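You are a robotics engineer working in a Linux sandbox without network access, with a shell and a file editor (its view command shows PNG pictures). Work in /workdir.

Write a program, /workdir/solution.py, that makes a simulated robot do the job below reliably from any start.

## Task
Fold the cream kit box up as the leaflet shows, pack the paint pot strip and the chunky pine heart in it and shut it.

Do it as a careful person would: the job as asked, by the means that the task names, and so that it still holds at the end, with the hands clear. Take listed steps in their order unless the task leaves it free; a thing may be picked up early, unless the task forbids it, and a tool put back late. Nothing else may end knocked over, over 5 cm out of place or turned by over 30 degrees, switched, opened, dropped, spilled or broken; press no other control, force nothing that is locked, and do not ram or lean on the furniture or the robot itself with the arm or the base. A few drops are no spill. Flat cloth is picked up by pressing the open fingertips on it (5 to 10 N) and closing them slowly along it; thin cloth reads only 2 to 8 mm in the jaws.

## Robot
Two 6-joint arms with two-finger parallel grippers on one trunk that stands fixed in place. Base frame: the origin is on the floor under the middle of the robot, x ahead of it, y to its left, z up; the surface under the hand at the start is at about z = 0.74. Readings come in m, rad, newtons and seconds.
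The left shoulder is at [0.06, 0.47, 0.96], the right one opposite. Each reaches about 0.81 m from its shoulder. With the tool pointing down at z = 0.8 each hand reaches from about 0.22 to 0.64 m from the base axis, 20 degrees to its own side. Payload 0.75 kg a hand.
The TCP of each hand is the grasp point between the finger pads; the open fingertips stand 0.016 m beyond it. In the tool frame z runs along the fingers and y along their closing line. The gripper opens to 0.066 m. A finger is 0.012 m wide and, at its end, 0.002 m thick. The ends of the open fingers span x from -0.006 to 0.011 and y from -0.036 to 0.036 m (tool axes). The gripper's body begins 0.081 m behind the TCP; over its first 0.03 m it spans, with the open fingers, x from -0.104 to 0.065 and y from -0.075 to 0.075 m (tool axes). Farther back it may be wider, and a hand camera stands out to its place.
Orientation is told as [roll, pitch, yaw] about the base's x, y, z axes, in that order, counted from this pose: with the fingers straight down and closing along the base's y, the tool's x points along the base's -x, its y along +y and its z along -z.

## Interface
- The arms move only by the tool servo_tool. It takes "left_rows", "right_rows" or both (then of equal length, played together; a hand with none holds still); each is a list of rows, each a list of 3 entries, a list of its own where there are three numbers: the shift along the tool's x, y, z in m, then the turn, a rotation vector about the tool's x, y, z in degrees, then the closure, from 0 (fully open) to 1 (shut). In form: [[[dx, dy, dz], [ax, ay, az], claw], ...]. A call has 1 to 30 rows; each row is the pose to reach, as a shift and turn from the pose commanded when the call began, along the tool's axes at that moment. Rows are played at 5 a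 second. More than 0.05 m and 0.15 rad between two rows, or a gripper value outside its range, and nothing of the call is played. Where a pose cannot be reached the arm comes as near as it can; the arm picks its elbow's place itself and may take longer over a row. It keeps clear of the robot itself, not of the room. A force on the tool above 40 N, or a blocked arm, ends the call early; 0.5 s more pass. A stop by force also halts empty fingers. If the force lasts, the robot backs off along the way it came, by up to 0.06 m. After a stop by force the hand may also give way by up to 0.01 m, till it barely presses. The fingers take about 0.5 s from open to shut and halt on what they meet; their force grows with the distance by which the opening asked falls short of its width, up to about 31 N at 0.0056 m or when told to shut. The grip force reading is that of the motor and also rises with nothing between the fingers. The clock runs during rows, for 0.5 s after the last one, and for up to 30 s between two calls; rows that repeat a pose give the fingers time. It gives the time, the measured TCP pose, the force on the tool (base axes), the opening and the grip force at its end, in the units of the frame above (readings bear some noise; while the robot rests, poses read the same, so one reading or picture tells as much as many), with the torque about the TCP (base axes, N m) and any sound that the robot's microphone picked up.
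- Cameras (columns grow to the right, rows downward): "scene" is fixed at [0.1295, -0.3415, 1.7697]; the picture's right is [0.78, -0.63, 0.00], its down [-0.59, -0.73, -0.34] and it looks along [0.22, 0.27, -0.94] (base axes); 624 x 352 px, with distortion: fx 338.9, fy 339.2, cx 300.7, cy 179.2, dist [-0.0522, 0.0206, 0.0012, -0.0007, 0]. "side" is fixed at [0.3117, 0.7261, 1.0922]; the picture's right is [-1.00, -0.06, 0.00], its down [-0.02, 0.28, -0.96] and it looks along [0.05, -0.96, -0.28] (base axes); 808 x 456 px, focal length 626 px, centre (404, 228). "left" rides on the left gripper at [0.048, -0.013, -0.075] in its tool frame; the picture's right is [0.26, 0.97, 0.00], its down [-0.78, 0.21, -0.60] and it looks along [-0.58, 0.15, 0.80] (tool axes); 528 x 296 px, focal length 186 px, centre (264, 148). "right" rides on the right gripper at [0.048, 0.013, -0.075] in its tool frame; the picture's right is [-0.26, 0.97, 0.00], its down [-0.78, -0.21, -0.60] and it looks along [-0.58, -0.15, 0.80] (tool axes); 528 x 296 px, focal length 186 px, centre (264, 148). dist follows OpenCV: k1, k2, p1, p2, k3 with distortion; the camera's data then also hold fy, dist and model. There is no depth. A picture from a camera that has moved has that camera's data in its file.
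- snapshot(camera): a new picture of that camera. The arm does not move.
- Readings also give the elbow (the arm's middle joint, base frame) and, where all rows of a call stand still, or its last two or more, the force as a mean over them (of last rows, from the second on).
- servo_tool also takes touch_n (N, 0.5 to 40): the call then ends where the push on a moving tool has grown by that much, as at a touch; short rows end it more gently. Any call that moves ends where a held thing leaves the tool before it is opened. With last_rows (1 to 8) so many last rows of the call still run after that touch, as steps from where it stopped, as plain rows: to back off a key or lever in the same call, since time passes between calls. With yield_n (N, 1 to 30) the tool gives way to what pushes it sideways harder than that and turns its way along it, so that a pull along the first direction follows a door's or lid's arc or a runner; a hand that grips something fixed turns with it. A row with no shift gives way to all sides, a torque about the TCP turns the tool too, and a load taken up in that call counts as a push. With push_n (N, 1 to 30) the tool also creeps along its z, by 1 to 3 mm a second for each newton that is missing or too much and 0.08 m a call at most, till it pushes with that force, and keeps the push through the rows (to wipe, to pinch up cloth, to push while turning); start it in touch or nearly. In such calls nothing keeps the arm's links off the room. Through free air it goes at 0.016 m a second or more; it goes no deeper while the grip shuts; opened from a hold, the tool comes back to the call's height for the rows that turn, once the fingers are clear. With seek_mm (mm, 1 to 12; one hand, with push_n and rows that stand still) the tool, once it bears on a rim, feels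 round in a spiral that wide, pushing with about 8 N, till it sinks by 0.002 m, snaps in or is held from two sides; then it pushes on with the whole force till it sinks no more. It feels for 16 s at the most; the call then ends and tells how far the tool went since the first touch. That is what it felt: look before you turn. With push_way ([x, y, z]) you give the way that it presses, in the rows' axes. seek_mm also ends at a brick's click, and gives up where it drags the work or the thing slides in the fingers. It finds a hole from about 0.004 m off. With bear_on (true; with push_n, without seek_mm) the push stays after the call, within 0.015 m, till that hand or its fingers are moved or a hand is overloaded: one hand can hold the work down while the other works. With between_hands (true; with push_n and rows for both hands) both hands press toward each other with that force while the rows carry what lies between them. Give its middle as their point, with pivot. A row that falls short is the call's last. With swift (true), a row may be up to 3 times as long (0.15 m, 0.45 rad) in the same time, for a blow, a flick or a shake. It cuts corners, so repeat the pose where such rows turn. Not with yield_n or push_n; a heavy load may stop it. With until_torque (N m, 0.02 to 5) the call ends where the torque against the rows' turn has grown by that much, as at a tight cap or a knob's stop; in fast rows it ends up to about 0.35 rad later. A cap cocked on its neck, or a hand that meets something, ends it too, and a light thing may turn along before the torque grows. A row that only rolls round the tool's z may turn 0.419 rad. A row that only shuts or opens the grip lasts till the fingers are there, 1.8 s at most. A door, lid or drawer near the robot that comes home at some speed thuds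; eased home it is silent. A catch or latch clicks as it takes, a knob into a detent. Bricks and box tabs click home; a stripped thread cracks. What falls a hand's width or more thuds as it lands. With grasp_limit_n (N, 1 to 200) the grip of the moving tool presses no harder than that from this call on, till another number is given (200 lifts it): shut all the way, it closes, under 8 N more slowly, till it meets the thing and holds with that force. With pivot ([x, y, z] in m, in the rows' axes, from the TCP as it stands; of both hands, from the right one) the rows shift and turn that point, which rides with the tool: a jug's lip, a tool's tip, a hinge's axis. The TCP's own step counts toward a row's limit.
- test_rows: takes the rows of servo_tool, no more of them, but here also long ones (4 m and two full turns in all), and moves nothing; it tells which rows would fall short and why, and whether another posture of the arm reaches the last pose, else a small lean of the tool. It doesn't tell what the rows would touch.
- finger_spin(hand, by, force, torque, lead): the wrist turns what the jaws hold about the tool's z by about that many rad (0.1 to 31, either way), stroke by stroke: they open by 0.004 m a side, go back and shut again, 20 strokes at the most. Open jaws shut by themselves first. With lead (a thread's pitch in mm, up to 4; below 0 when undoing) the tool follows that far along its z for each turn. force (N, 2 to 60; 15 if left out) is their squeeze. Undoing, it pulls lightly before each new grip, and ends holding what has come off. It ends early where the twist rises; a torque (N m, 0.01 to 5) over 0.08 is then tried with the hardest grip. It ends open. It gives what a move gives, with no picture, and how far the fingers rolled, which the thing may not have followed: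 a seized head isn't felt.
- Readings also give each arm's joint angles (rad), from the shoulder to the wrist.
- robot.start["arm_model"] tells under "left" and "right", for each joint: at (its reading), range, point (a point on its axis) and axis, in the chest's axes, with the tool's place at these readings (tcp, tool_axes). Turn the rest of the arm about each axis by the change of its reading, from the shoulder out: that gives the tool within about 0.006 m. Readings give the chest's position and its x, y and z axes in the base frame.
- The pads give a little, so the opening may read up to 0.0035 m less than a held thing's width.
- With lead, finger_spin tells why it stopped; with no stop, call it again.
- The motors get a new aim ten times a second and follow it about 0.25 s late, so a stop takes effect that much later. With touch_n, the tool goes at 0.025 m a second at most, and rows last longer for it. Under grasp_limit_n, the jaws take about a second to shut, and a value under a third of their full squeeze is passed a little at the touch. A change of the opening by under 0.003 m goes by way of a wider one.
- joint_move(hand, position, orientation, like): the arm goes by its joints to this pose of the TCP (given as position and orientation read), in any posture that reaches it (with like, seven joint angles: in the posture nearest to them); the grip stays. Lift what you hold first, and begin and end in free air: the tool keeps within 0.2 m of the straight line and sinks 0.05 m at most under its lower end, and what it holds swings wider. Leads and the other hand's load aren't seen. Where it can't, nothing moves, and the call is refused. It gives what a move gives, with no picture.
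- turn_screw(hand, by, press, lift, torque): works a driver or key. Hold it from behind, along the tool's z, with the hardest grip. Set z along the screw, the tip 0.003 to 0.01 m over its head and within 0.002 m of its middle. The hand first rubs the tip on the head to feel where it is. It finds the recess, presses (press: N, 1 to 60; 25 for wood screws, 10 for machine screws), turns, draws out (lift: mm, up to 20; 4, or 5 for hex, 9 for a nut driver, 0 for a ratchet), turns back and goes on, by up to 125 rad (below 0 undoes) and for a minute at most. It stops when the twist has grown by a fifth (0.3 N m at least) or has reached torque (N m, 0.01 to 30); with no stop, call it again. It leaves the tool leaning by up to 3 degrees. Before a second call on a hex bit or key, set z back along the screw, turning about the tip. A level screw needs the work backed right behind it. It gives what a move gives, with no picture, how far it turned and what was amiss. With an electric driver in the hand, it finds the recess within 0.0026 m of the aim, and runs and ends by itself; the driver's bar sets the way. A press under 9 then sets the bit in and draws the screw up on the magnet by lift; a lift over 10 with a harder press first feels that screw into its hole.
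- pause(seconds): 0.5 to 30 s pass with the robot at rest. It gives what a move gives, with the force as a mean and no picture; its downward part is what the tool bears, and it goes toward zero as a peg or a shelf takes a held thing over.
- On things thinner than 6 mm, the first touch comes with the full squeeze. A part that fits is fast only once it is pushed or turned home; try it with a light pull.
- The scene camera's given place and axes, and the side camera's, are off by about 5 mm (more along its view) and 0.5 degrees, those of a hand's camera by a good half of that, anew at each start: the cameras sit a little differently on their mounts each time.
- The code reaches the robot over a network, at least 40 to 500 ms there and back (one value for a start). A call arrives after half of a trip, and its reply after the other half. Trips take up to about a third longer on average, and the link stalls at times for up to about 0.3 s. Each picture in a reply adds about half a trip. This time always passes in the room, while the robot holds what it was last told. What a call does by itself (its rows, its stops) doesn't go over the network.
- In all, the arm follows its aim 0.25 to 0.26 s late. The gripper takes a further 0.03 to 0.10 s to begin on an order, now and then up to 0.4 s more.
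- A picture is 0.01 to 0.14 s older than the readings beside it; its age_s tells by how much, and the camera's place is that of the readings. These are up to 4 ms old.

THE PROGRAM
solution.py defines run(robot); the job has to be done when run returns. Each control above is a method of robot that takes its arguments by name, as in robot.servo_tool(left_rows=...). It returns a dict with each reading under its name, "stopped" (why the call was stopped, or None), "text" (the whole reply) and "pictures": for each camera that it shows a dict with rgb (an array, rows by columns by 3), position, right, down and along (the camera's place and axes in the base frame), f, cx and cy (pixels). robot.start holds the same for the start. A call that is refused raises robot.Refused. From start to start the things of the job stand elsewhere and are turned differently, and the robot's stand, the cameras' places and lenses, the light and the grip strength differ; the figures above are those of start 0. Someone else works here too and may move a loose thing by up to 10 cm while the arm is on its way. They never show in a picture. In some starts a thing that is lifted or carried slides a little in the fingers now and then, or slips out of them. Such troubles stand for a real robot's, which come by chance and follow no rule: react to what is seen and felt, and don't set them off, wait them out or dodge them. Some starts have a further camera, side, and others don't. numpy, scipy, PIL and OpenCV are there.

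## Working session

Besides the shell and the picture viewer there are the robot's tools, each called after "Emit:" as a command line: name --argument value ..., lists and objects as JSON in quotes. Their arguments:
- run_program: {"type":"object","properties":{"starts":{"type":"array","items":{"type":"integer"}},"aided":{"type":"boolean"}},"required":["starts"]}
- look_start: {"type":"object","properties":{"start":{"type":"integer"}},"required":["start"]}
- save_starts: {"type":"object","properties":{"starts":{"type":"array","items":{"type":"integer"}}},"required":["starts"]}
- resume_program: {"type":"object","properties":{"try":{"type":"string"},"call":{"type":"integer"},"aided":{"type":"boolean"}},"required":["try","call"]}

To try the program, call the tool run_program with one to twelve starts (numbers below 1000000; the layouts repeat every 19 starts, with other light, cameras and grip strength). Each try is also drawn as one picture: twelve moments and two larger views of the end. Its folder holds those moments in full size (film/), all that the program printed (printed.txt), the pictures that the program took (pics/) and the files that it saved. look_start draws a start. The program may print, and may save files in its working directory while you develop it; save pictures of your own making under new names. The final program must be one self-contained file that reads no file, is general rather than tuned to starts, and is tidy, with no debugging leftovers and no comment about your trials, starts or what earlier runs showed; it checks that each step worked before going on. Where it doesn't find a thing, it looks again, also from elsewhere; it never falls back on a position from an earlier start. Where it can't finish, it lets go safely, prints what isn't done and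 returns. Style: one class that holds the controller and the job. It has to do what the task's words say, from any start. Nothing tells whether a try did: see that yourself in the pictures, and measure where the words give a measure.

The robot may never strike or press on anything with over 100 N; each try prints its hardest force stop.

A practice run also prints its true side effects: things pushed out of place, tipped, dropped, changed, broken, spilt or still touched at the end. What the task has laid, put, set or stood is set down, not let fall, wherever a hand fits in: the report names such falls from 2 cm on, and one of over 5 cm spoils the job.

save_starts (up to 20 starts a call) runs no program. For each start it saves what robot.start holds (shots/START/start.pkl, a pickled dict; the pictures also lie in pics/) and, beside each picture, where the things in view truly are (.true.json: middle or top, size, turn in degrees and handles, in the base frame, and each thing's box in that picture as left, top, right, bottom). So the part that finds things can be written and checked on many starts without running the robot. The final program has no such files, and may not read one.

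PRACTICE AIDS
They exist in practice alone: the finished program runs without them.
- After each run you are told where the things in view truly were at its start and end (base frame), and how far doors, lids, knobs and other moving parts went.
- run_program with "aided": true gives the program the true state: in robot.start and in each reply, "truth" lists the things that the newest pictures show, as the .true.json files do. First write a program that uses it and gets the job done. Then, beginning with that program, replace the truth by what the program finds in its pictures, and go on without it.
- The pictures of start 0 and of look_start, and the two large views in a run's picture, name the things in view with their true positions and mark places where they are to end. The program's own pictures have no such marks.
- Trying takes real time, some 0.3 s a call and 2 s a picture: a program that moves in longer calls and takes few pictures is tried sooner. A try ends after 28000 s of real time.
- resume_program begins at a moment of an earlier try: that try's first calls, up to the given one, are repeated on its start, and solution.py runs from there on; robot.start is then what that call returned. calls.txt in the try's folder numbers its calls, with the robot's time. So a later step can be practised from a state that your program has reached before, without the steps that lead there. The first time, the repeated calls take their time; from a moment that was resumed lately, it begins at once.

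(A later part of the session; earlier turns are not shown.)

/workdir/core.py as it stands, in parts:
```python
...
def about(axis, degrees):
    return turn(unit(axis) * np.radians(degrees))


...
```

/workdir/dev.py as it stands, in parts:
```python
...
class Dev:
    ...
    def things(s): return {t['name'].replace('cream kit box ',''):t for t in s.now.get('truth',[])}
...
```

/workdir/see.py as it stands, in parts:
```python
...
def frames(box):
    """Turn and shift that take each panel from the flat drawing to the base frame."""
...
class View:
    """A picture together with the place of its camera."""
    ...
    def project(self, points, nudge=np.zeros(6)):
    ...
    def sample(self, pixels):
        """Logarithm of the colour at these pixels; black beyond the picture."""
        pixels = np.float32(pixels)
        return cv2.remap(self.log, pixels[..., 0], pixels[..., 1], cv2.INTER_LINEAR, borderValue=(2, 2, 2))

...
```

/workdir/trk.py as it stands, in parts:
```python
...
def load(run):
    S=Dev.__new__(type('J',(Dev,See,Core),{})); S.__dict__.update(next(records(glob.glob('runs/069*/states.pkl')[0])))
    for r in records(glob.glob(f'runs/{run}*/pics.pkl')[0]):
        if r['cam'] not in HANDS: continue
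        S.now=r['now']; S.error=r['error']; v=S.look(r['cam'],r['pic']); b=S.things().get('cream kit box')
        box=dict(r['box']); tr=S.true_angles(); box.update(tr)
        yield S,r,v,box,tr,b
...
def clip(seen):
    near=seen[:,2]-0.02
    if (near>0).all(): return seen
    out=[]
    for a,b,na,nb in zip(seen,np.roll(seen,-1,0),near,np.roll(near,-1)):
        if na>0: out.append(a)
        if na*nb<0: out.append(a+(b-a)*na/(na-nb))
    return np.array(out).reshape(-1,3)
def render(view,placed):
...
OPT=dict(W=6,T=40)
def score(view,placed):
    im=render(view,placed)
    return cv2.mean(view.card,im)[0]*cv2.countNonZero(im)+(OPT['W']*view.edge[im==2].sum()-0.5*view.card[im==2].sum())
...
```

View /workdir/v/a.png

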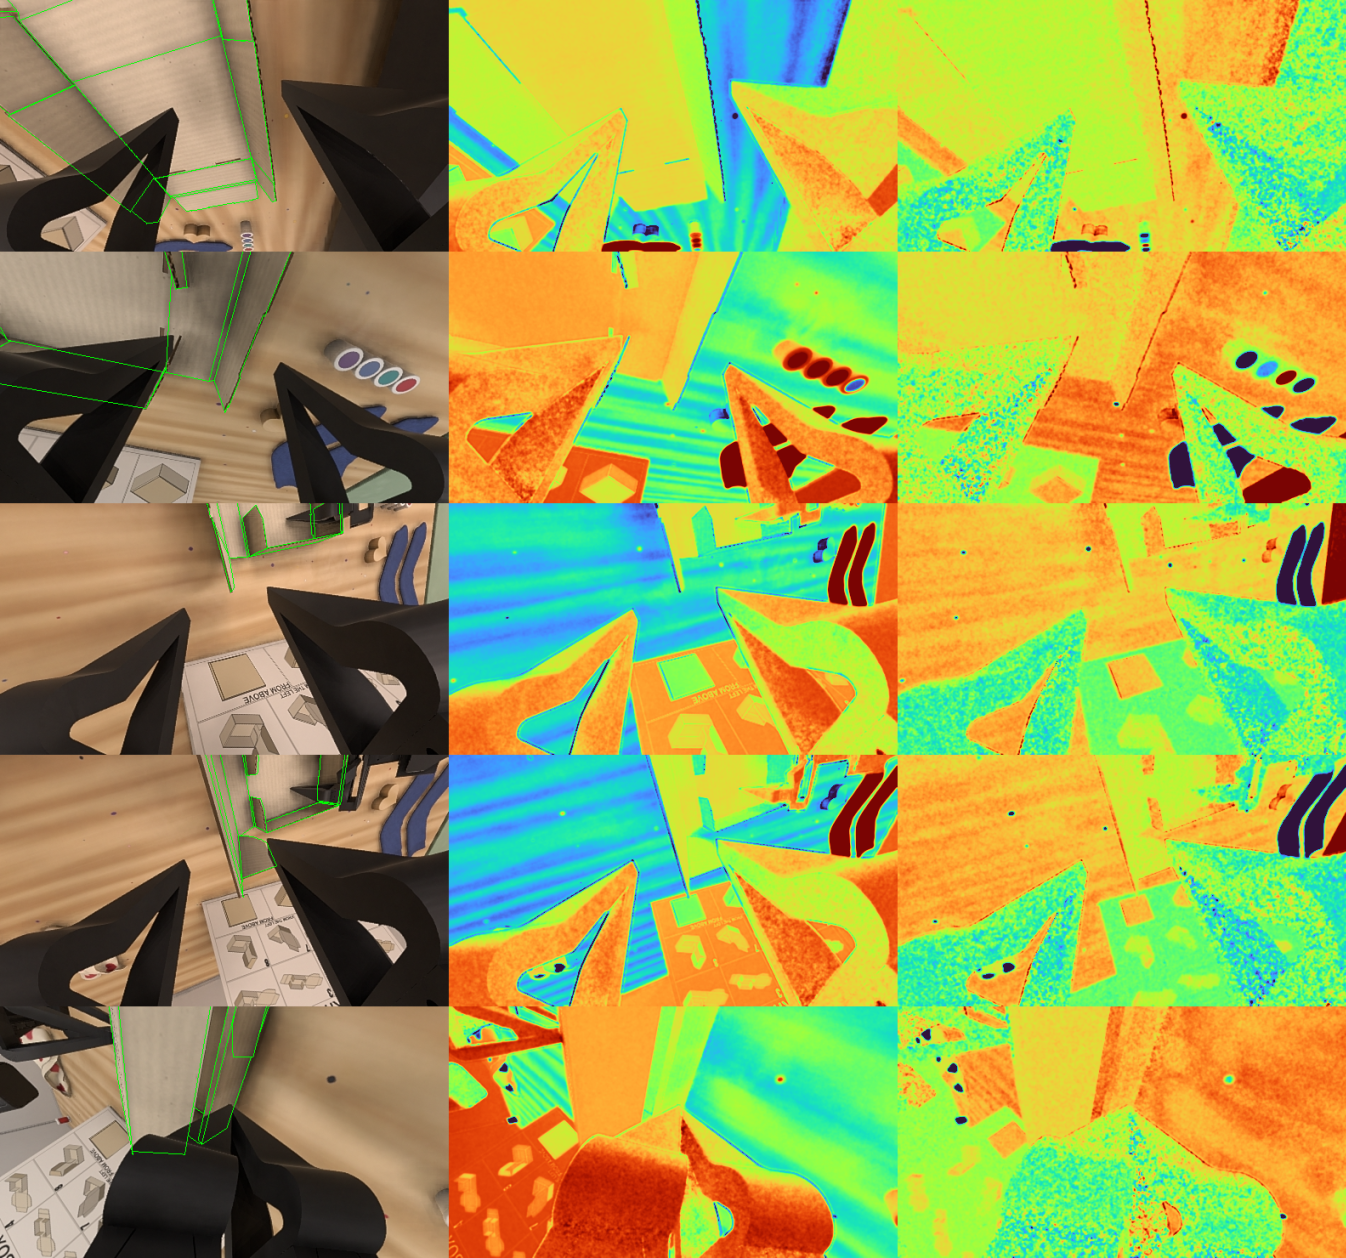

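```bash
cd /workdir; cat >> trk.py <<'E'
OPT.update(K=0.18,lo=0.13,hi=0.10)
def evidence(view,box):
    log=cv2.GaussianBlur(view.log,(0,0),0.7); lum=log.mean(2); ch=log[...,2]-log[...,0]; q=ch-OPT['K']*lum
    on=(render(view,frames(box))==1)&(lum>np.log(80))
    if on.sum()<200: view.card=view.edge=np.zeros_like(lum); return
    bright=np.percentile(lum[on],70); q=q-np.median(q[on])
    blind=cv2.dilate(cv2.morphologyEx(np.uint8(lum<bright-1.05),cv2.MORPH_OPEN,np.ones((7,7))),np.ones((7,7)))>0
    card=np.clip(np.minimum(q+OPT['lo'],OPT['hi']-q)/0.05,-1,1)*(lum>bright-1.05)*~blind
    e=sum(w*cv2.Sobel(m,-1,a,1-a)**2 for m,w in ((lum,1),(ch,2)) for a in (0,1))/64
    e=cv2.GaussianBlur(e/(e+0.05**2),(0,0),1.0); e=(e-cv2.GaussianBlur(e,(0,0),6))*~blind
    view.card,view.edge=np.float32(card),np.float32(e)
def cem(views,box,doubts,rng=np.random.default_rng(1)):
    keys=list(doubts); sc=np.array(list(doubts.values())); base=np.array([box.get(k,0) for k in keys],float); n=len(keys)
    state=lambda g:{**box,**dict(zip(keys,base+g*sc))}
    def val(g):
        P=frames(state(g)); return sum(score(v,P) for v in views)-OPT['T']*g@g/2
    m,C=np.zeros(n),np.eye(n)
    for it in range(13):
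        if it in (0,4):
            for v in views: evidence(v,state(m))
        G=rng.multivariate_normal(m,C,(10 if it>1 else 25)*n); best=G[np.argsort([-val(g) for g in G])[:2*n]]
        C=0.3*C+0.7*(best-m).T@(best-m)/len(best); m=best.mean(0)
    return state(m),val(m)
E
cat > t1.py <<'E'
from trk import *
import sys
rng=np.random.default_rng(0)
def test(run,calls,doubts):
    o=[]
    for S,r,v,box,tr,b in load(run):
        if S.now[r['cam']+'_opening']<0.038 or S.tip(r['cam'])[0][2]<0.79 or not calls[0]<=r['call']<=calls[1]: continue
        D={'x':0.004,'y':0.004,'yaw':1.5,**doubts}; res=[]
        st={**box,**{n:box.get(n,0)+d*rng.uniform(-1.3,1.3) for n,d in D.items()}}
        f,c=cem([v],st,D)
        o.append(f"{r['call']}:"+'/'.join(f"{box.get(n,0):.0f}{f[n]-box.get(n,0):+.0f}" for n in doubts)+'('+','.join(f"{(f[n]-box[n])*1000:.0f}" for n in 'xy')+')')
    print(run,' '.join(o))
for a in sys.argv[1:]: k,v=a.split('='); OPT[k]=float(v)
test('038',(85,130),{'left side':15})
test('038',(139,177),{'right side':15})
test('050',(270,316),{'inner':15})
test('049',(220,245),{'left back ear':12,'right back ear':12})
test('049',(246,270),{'left front ear':12,'right front ear':12})
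test('070',(448,484),{'back':6,'lid':6,'left wing':10,'right wing':10,'flap':10})
test('066',(416,460),{'back':6,'lid':6,'left wing':10,'right wing':10,'flap':10})
E
timeout 550 python3 t1.py
```

```text
038 85:0+1(-1,3) 91:4+1(2,-1) 93:4+1(0,0) 99:23+4(1,-2) 101:23+4(1,0) 107:34+4(1,-4) 109:34+3(1,1) 114:60+1(-10,0) 116:60+1(0,5) 121:67+1(-5,1) 123:67-1(-1,7) 128:72+0(-10,-3)
038 140:0+4(-1,5) 147:17-0(-1,0) 149:17-3(0,3) 155:29+0(-1,1) 157:29-1(1,1) 163:60+1(6,4) 165:60-1(1,0) 170:69+1(1,1) 172:69-0(0,-2) 177:74+1(3,0)
050 272:-0-3(3,1) 278:8-2(0,0) 280:8-3(1,2) 286:17-2(-0,-0) 288:17-2(1,0) 294:26-1(-0,-0) 296:26-2(1,-0) 302:50-10(3,-6) 304:50+4(-1,3) 309:70+1(0,1) 311:70+3(-1,2) 316:74+2(-2,1)
049 222:-1+0/-10+6(1,0) 229:82+2/-10+12(-0,-2) 231:82+6/-10-0(-2,-2) 239:82+2/82+2(0,-2)
049 247:-1+1/-9+7(1,-1) 254:72+1/-9-9(0,2) 256:72-2/-9-0(-0,2) 263:72+14/72+2(-1,2)
070 450:28+1/34-2/0+1/0-11/2+3(1,1) 460:29+5/41-4/86+1/0-5/2+2(2,1) 462:29-1/41-1/86+5/0+7/2+1(-3,-0) 472:30+2/42-1/86-2/86+1/2-2(0,-2) 474:30+2/42-4/86+1/86+1/2+9(-0,-2) 482:13-4/39+5/86-5/86-4/56-4(0,-0)
066 416:0-0/-0+1/0-2/0+7/16-2(6,-3) 425:22+3/43-4/0-1/0+1/1-0(0,1) 429:22+0/43-1/0+1/0+3/1+14(1,1) 439:21+1/32-1/86+1/0+2/2-3(0,1) 441:21-2/32+3/86+3/0+5/2-29(-3,-2) 451:20+2/27-2/86-26/85+2/-0+5(-2,-3) 453:20-0/27+0/86+1/85+10/-0+4(-2,-1)
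```

```bash
cd /workdir
cat > t3.py <<'E'
from trk import *
def rect(v,c,z,yaw,half=0.06,cell=0.0006):
    a=np.arange(-half,half,cell); R=about(Z,yaw)
    P=np.stack(np.broadcast_arrays(a[None,:],-a[:,None],0),-1)@R.T+[c[0],c[1],z]
    return np.uint8(np.clip(np.exp(v.sample(v.project(P)))-8,0,255))[...,::-1]
H,St=[],[]
for s in range(19):
    st=pickle.load(open(f'shots/{s}/start.pkl','rb')); import json
    for cam in ('left',):
        T=json.load(open(f'shots/{s}/pics/000_{cam}.true.json')); T=T if isinstance(T,list) else T['things']
        v=View(st['pictures'][cam])
        for t in T:
            if 'heart' in t['name'] and 'goal' not in t['name']: H.append(cv2.resize(rect(v,t['centre'],0.76,t['yaw']),(150,150)))
            if 'strip' in t['name'] and 'goal' not in t['name']: St.append(cv2.resize(rect(v,t['centre'],0.764,t['yaw'],0.09,0.0009),(150,150)))
big=[]
for run,call in (('049',247),('058',377),('049',254),('050',316),('050',272),('050',309)):
    for S,r,v,box,tr,b in load(run):
        if r['call']==call:
            t=S.things().get('chunky pine heart' if run!='050' else 'paint pot strip')
            if t: big.append(cv2.resize(rect(v,np.array(t['centre'])+[0.006,0,0],0.76 if run!='050' else 0.764,t['yaw'],0.05 if run!='050' else 0.075,0.0005),(250,250)))
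pad=lambda L,n:(L+[L[0]*0]*n)[:n]
cv2.imwrite('v/a.png',np.vstack([np.hstack(pad(H,10)),np.hstack(pad(H[10:],10)),np.hstack(pad(St,10)),np.hstack(pad(big,6))]))
E
python3 t3.py
```

```text
(no output)
```

View /workdir/v/a.png

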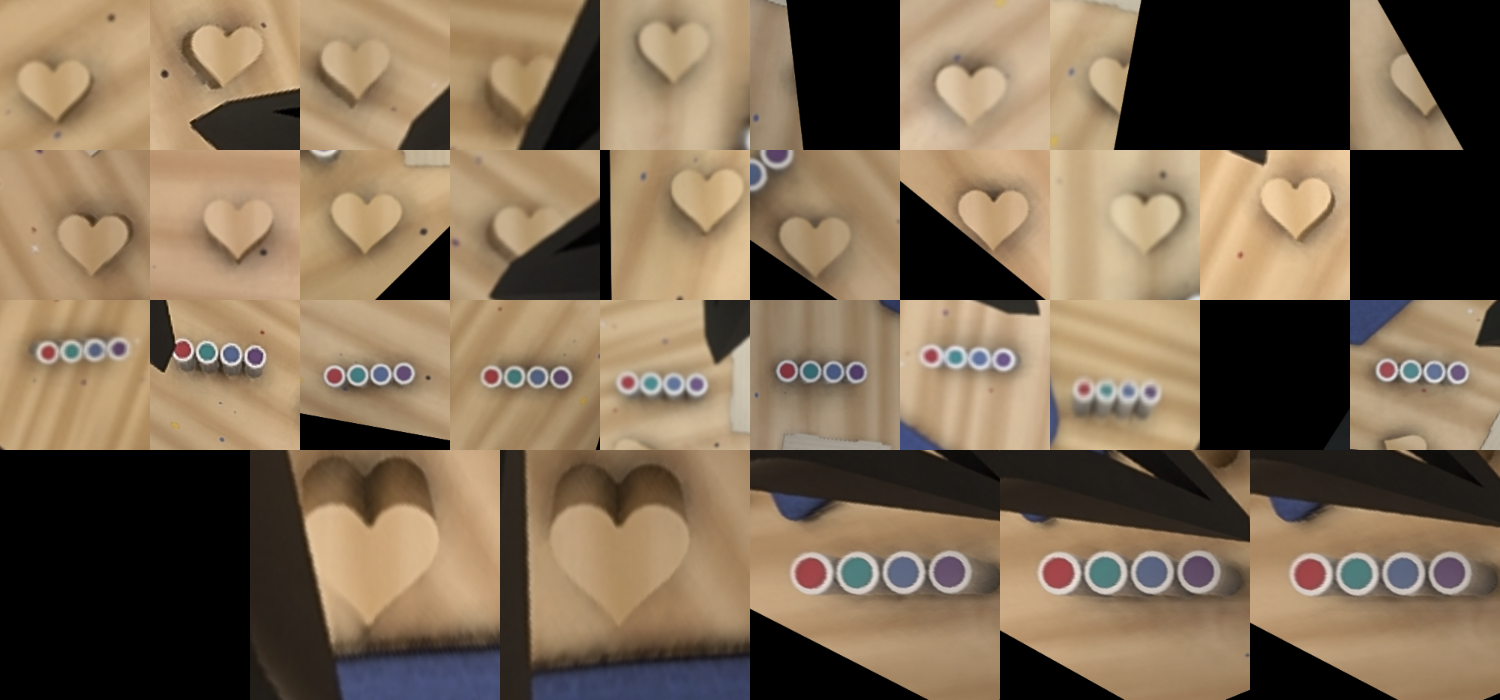

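```bash
cd /workdir; for r in 022 052 055; do echo "== $r"; tail -n +4 runs/${r}_start10/solution.py | cut -c1-190; done; grep -E "cal |sight" runs/022*/log.txt runs/021_start3/log.txt | cut -c1-170 | grep cal; sed 's/  */ /g' runs/055*/log.txt | cut -c1-150 | head -12
```

```text
== 022
    j=Job(robot); j.begin()
    j.study('right',j.box['y']-0.05,POSES[:5])
    j.hold_down('right',j.spot(0,50),j.upright('right',0),force=14)
    j.drag('right',0.36,-0.12,180); j.let_up('right',0.1)
    j.sights=[]; v=j.look('right'); j.box=j.match_blank(v,j.box)[0]; j.locate([v],dict(x=.01,y=.01,yaw=3)); j.note(j.believed(),j.fit)
    j.study('right',-0.14,POSES); j.both({'right':[j.aside('right')]})
    j.study('left',-0.0,POSES)
    j.keep('a')
== 052
    j=Job.__new__(Job); j.restore(robot,'051',350)
    j.crease("front", 0, j.upright("left"))
    pose = j.crease("front", 0, j.upright("left"))
    def tips(low,u,z,out=1): return pose(1, out, low, np.hypot(u + out, z - low), -np.degrees(np.arctan2(z - low, u + out)))
    j.move("left",*[tips(*a) for a in ((46, 31, 74), (36, 34, 59), (28, 36, 47), (22, 36, 33), (20,34,24))],pace=0.1,step=0.008,slips=True); j.st('down','left')
    for u in (28,22,16,10,4):
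        j.move("left",tips(20,u,20),pace=0.1,step=0.008,slips=True); j.st(f'clamp {u}','left')
    j.shot('left')
    j.call('pause',seconds=4); j.st('wait','left')
    j.move("left",pose(1,1,20,34),pace=0.1,slips=True); j.st('open','left')
    for u in (22,10,4):
        j.move("left",tips(20,u,20),pace=0.1,step=0.008,slips=True); j.st(f'clamp {u}','left')
    j.move("left",pose(1,1,20,4,0,20),slips=True); j.st('push','left')
    j.shot('left')
    j.move("left",pose(1,1,20,34),pace=0.1,slips=True); j.st('open','left')
    j.move("left", pose(1, 12, 26, 34), pose(1, 12, 90, 34),slips=True); j.st('free','left')
    j.shot('left','scene')
    j.keep('tray')
== 055
    j=Job.__new__(Job); j.restore(robot,'054',360)
    pose = j.crease("front", -50, j.upright("left"))
    j.let_up('right',0.07)
    R=j.upright('right',55,15,20)
    j.cheat()
    j.move('right',(j.spot(52,-30,75),R,1),(j.spot(52,-77,70),R,1)); j.stat('over','right')
    j.shot('right','left','scene')
    j.move('right',(j.spot(52,-77,57),R,1),step=0.005); j.stat('on','right')
    for f in (5,10,15,20):
        j.move('right',(j.spot(52,-77,54),R,1,np.r_[-f*Z,0,0,0]),slips=True); j.stat(f'press {f}','right')
    j.shot('right','left')
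    j.let_up('right',0.07); j.stat('up','right')
    j.move("left",pose(1,6,24,34),pace=0.1,slips=True); j.st('open','left')
    j.move("left", pose(1, 12, 24, 34), pose(1, 12, 90, 34),slips=True); j.st('free','left')
    j.shot('left','scene')
    j.keep('tray')
runs/022_start10/log.txt:[14 23] cal 389.0,-11.4,188.2   box=382,-11,188 rms 0.96 [-0.   0.4 -0.5 -0.3 -1.6 -4.9 -0.   0.   0.6 -1.4 -2.   6.  -0.2  0.2  0.2]
runs/022_start10/log.txt:[36 59] cal 361.3,-98.0,183.6   box=354,-97,184 rms 1.03 [-0.   0.4 -0.3 -0.2 -1.7 -4.6  0.   0.   1.6 -1.3 -2.   6.  -0.2  0.2  0.2]
runs/022_start10/log.txt:[51 86] cal 360.4,-98.3,183.7   box=354,-97,184 rms 2.01 [-0.1 -0.3  0.3  1.9 -2.8 -0.1  0.4  0.7  0.6  0.  -1.8  4.4  0.   0.2 -0.2]
[362 713] over r tip [ 52.6 -76. 70.2] lag [ 0.5 1. -1.8] F [3. 6. 0.] op 0.0 23.5 Rs=88 Ls=88 Rb=81 Lb=81 front=90 ridge=57 inner=122 box=351,8,178
[366 716] on r tip [ 52.5 -78.4 59.2] lag [ 0.5 -1.4 0.2] F [-0. -1. 3.] op 0.0 22.9 Rs=88 Ls=88 Rf=90 Rb=81 Lb=81 front=90 ridge=58 inner=122 box=352
[367 717] press 5 r tip [ 52.5 -79.2 59. ] lag [ 0.5 -2.2 3. ] F [ 1. 2. 14.] op 0.0 23.8 Rs=88 Ls=88 Rf=90 Rb=81 Lb=81 front=90 ridge=58 inner=121 ba
[368 718] press 10 r tip [ 52.4 -79.2 58.9] lag [ 0.4 -2.2 2.9] F [ 0. 0. 19.] op 0.0 23.9 Rs=88 Ls=88 Rf=90 Rb=81 Lb=81 front=90 ridge=58 inner=121 b
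[369 719] press 15 r tip [ 52.5 -79.3 58.9] lag [ 0.4 -2.3 2.9] F [ 1. 0. 24.] op 0.0 24.2 Rs=88 Ls=88 Rf=90 Rb=81 Lb=81 front=90 ridge=59 inner=121 b
[370 720] press 20 r tip [ 52.4 -79.3 58.8] lag [ 0.4 -2.3 2.8] F [-1. 1. 28.] op 0.0 23.7 Rs=88 Ls=88 Rf=90 Rb=81 Lb=81 front=90 ridge=61 inner=119 b
[373 723] REPLY right hand out of reach, row 6 (row 6: the arm would meet the other arm; short by 0.012 m and 0.0 rad)
[374 724] up r tip [ 52.3 -77.2 110.1] lag [ 0.5 -0.4 0.6] F [-1. 2. 1.] op 0.0 24.0 Rs=88 Ls=88 Rf=90 Rb=81 Lb=81 front=90 ridge=67 inner=113 box=352
[375 725] REPLY left hand out of reach, row 4 (row 4: the arm would meet the other arm; short by 0.003 m and 0.0 rad)
[376 726] open in [-15.9 23.3] out [ 6.7 23.5] tilt 0.5 F [ 2. -0.] 22.6 0.7 Rs=88 Ls=87 Rf=90 Rb=81 Lb=81 front=89 ridge=50 inner=105 box=352,10,178
[377 728] free in [-22. 88.9] out [11.4 89. ] tilt 0.2 F [-0. -2.] 33.4 0.1 Rs=86 Ls=84 Rf=85 Rb=81 Lb=81 front=52 ridge=36 inner=75 box=351,3,178
[379 728] KEEP tray
```

```bash
cd /workdir; ls; wc -l core.py see.py job.py dev.py trk.py
```

```text
__pycache__
core.py
dev.py
job.py
last.sh
mont.py
old
pics
runs
see.py
shots
show.sh
solution.py
start0
t1.py
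t2.py
t3.py
trk.py
v
  188 core.py
  293 see.py
  424 job.py
   60 dev.py
  155 trk.py
 1120 total
```

```bash
cd /workdir; cat core.py
```

```text
import re
import numpy as np
from scipy.spatial.transform import Rotation

HANDS = ("left", "right")
JOINTS = [0, 1, 3, 4, 5, 6]
DOWN = np.diag([-1.0, 1.0, -1.0])
TIP = np.array([0.003, 0, 0.0175])
GAP = 0.066
PLAY = np.radians([0.14, 0.8, 0.48, 0.1, 0.22, 0.2])
SAG = np.radians(0.128)
GIVE = np.radians([0.85, 0.25, 0.22, 0.6, 0.4, 1.2])


def unit(v):
    v = np.asarray(v, float)
    return v / np.linalg.norm(v)


def turn(w):
    """Rotation matrix of a rotation vector."""
    a = np.sqrt(w[0] ** 2 + w[1] ** 2 + w[2] ** 2)
    if a < 1e-12:
        return np.eye(3)
    k = np.array([[0, -w[2], w[1]], [w[2], 0, -w[0]], [-w[1], w[0], 0]]) / a
    return np.eye(3) + np.sin(a) * k + (1 - np.cos(a)) * k @ k


def about(axis, degrees):
    return turn(unit(axis) * np.radians(degrees))


def rotvec(R):
    return Rotation.from_matrix(R).as_rotvec()


class Core:
    def __init__(self, robot):
        self.robot = robot
        self.now = {k: v for k, v in robot.start.items() if k != "pictures"}
        self.arm = {}
        chest = np.array(robot.start["chest position"])
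        for hand in HANDS:
            m = robot.start["arm_model"][hand]
            self.arm[hand] = dict(
                at=np.array(m["at"])[JOINTS], range=np.array(m["range"])[JOINTS],
                point=np.array(m["point"])[JOINTS] + chest, axis=[unit(m["axis"][j]) for j in JOINTS],
                tcp=np.array(m["tcp"]) + chest, axes=Rotation.from_matrix(np.array(m["tool_axes"]).T).as_matrix())
        self.error = {h: np.zeros(15) for h in HANDS}
        self.aim = {h: self.arm[h]["at"].copy() for h in HANDS}
        self.lead = {h: np.zeros(6) for h in HANDS}
        self.sent = {h: self.reading(h) for h in HANDS}
        self.claw = {h: 0.0 for h in HANDS}
        self.load = {h: np.zeros(6) for h in HANDS}
        self.bent = {h: self.aim[h].copy() for h in HANDS}

    def chain(self, hand, q):
        arm = self.arm[hand]
        R, t, points, axes = np.eye(3), np.zeros(3), [], []
        for point, axis, angle in zip(arm["point"], arm["axis"], q - arm["at"]):
            points.append(R @ point + t)
            axes.append(R @ axis)
            R = R @ turn(axis * angle)
            t = points[-1] - R @ point
        return R @ arm["tcp"] + t, R @ arm["axes"], np.array(points), np.array(axes)

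    def inverse(self, hand, p, R, q):
        low, high = self.arm[hand]["range"].T
        for _ in range(40):
            at, facing, points, axes = self.chain(hand, q)
            miss = np.r_[p - at, 0.2 * rotvec(R @ facing.T)]
            if np.linalg.norm(miss) < 2e-5:
                break
            J = np.hstack([np.cross(axes, at - points), 0.2 * axes]).T
            step = np.linalg.solve(J.T @ J + 2e-5 * np.eye(6), J.T @ miss)
            q = np.clip(q + step * min(1, 0.3 / np.abs(step).max()), low + 0.02, high - 0.02)
        return q, np.linalg.norm(miss)

    def sag(self, hand, q):
        """How far the arm's own weight bends each joint."""
        p, R, points, axes = self.chain(hand, q)
        loads = [(1, 0.8, 0.3 * points[1] + 0.7 * points[2]), (2, 0.35, (points[2] + points[3]) / 2),
                 (3, 0.4, (points[3] + points[4]) / 2), (5, 0.67, p - 0.118 * R[:, 2])]
        return SAG * np.array([sum(np.cross(at - points[i], [0, 0, -9.81 * kg]) @ axes[i] for link, kg, at in loads if link >= i)
                               for i in range(6)])

    def reading(self, hand):
        return (np.array(self.now[hand + "_position"]),
                Rotation.from_euler("xyz", self.now[hand + "_orientation"]).as_matrix() @ DOWN)

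    def joints(self, hand):
        return self.inverse(hand, *self.reading(hand), np.array(self.now[hand + "_joint angles"])[JOINTS])[0]

    def tip(self, hand, q=None):
        p, R = self.chain(hand, (self.joints(hand) if q is None else q) + self.error[hand][:6])[:2]
        return p + R @ TIP + self.error[hand][6:9], R

    def solve(self, hand, p, R, q=None):
        offset = self.error[hand][:6]
        q, miss = self.inverse(hand, p - R @ TIP - self.error[hand][6:9], R, (self.aim[hand] if q is None else q) + offset)
        return q - offset, miss

    def route(self, hand, ways, step=0.03, swing=0.1, pace=0.34):
        """Joint rows along straight legs through (place, axes, closure, wrench); None keeps what is."""
        q, claw, load = self.aim[hand], self.claw[hand], self.load[hand]
        p, R = self.tip(hand, q)
        rows = []
        for way in ways:
            p1, R1, claw1, load1 = [a if a is not None else b for a, b in zip((*way, None, None, None), (p, R, claw, load))]
            w = rotvec(R.T @ R1)
            n = int(max(np.linalg.norm(p1 - p) / step, np.linalg.norm(w) / swing, abs(claw1 - claw) / pace,
                        np.linalg.norm(load1 - load) / 8) + 0.999) or 1
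            for t in np.arange(1, n + 1) / n:
                q, miss = self.solve(hand, p + (p1 - p) * t, R @ turn(w * t), q)
                if miss > 0.002:
                    self.note("short", hand, np.round(p + (p1 - p) * t, 3), round(miss, 4), np.round(np.degrees(q)))
                    assert miss < 0.006
                rows.append((q, claw + (claw1 - claw) * t, load + (load1 - load) * t))
            p, R, claw, load = np.array(p1), R1, claw1, load1
        if claw != self.claw[hand] and len(rows) > 1:
            claws = [self.claw[hand]] + [row[1] for row in rows]
            rows = [(q, claw, load) for (q, _, load), claw in zip(rows + rows[-1:], claws)]
        return rows

    def command(self, hand, q, claw, load):
        """The pose to ask for, so that the soft arm gets to q and pushes with the wrench load."""
        p, R, points, axes = self.chain(hand, q)
        bent = q + GIVE * (np.hstack([np.cross(axes, p + R @ TIP - points), axes]) @ load)
        self.lead[hand] = np.clip(self.lead[hand] + 4 * (bent - self.bent[hand]), -PLAY, PLAY)
        self.aim[hand], self.bent[hand], self.claw[hand], self.load[hand] = q, bent, claw, load
        return self.chain(hand, bent + self.lead[hand] - self.sag(hand, q))[:2]

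    def play(self, routes, slips=False, **options):
        """Plays the routes of one or both hands together; tells whether they ran to their end."""
        claws = {hand: self.claw[hand] for hand in routes}
        steps = [{hand: (*self.command(hand, *rows[min(i, len(rows) - 1)]), rows[min(i, len(rows) - 1)][1]) for hand, rows in routes.items()}
                 for i in range(max(len(rows) for rows in routes.values()))]
        while steps:
            last, sent = {hand: (*self.sent[hand], claws[hand]) for hand in routes}, []
            while steps and len(sent) < 30:
                spins = {h: rotvec(last[h][1].T @ steps[0][h][1]) for h in routes}
                parts = int(max(max(np.linalg.norm(steps[0][h][0] - last[h][0]) / 0.049, np.linalg.norm(spins[h]) / 0.148) for h in routes)) + 1
                last = steps.pop(0) if parts == 1 else {h: (p + (steps[0][h][0] - p) / parts, R @ turn(spins[h] / parts), claw + (steps[0][h][2] - claw) / parts)
                                                        for h, (p, R, claw) in last.items()}
                sent.append(last)
            call = {}
            for hand in routes:
                p0, R0 = self.sent[hand]
                call[hand + "_rows"] = [[(R0.T @ (p - p0)).tolist(), np.degrees(rotvec(R0.T @ R)).tolist(), float(np.clip(claw, 0, 1))]
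                                        for p, R, claw in [step[hand] for step in sent]]
                self.sent[hand], claws[hand] = last[hand][:2], last[hand][2]
            reply = self.call("servo_tool", **call, **options)
            if any("out of reach" in key for key in reply):
                for hand in routes:
                    self.jump(hand, self.joints(hand))
                return False
            if reply["stopped"]:
                row = re.search(r"stopped in row (\d+)", reply["text"])
                if slips and row and "held thing" in reply["text"]:
                    steps = sent[int(row[1]) - 1:] + steps
                    for hand in routes:
                        self.sent[hand], claws[hand] = self.reading(hand), steps[0][hand][2]
                    continue
                for hand in routes:
                    self.rest(hand, self.reading(hand), self.joints(hand))
                return False
        return True

    def rest(self, hand, pose, q):
        self.sent[hand], self.aim[hand], self.bent[hand] = pose, q, q
        self.lead[hand], self.load[hand] = np.zeros(6), np.zeros(6)

    def call(self, name, **arguments):
        reply = getattr(self.robot, name)(**arguments)
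        self.now.update(reply)
        return reply

    def move(self, hand, *ways, step=0.03, swing=0.1, pace=0.34, **options):
        return self.play({hand: self.route(hand, ways, step, swing, pace)}, **options)

    def jump(self, hand, q):
        p, R = self.chain(hand, q - self.sag(hand, q))[:2]
        self.call("joint_move", hand=hand, position=p.tolist(), orientation=Rotation.from_matrix(R @ DOWN).as_euler("xyz").tolist(),
                  like=np.insert(q, 2, 0).tolist())
        self.rest(hand, (p, R), q)

    def note(self, *a):
        pass
```

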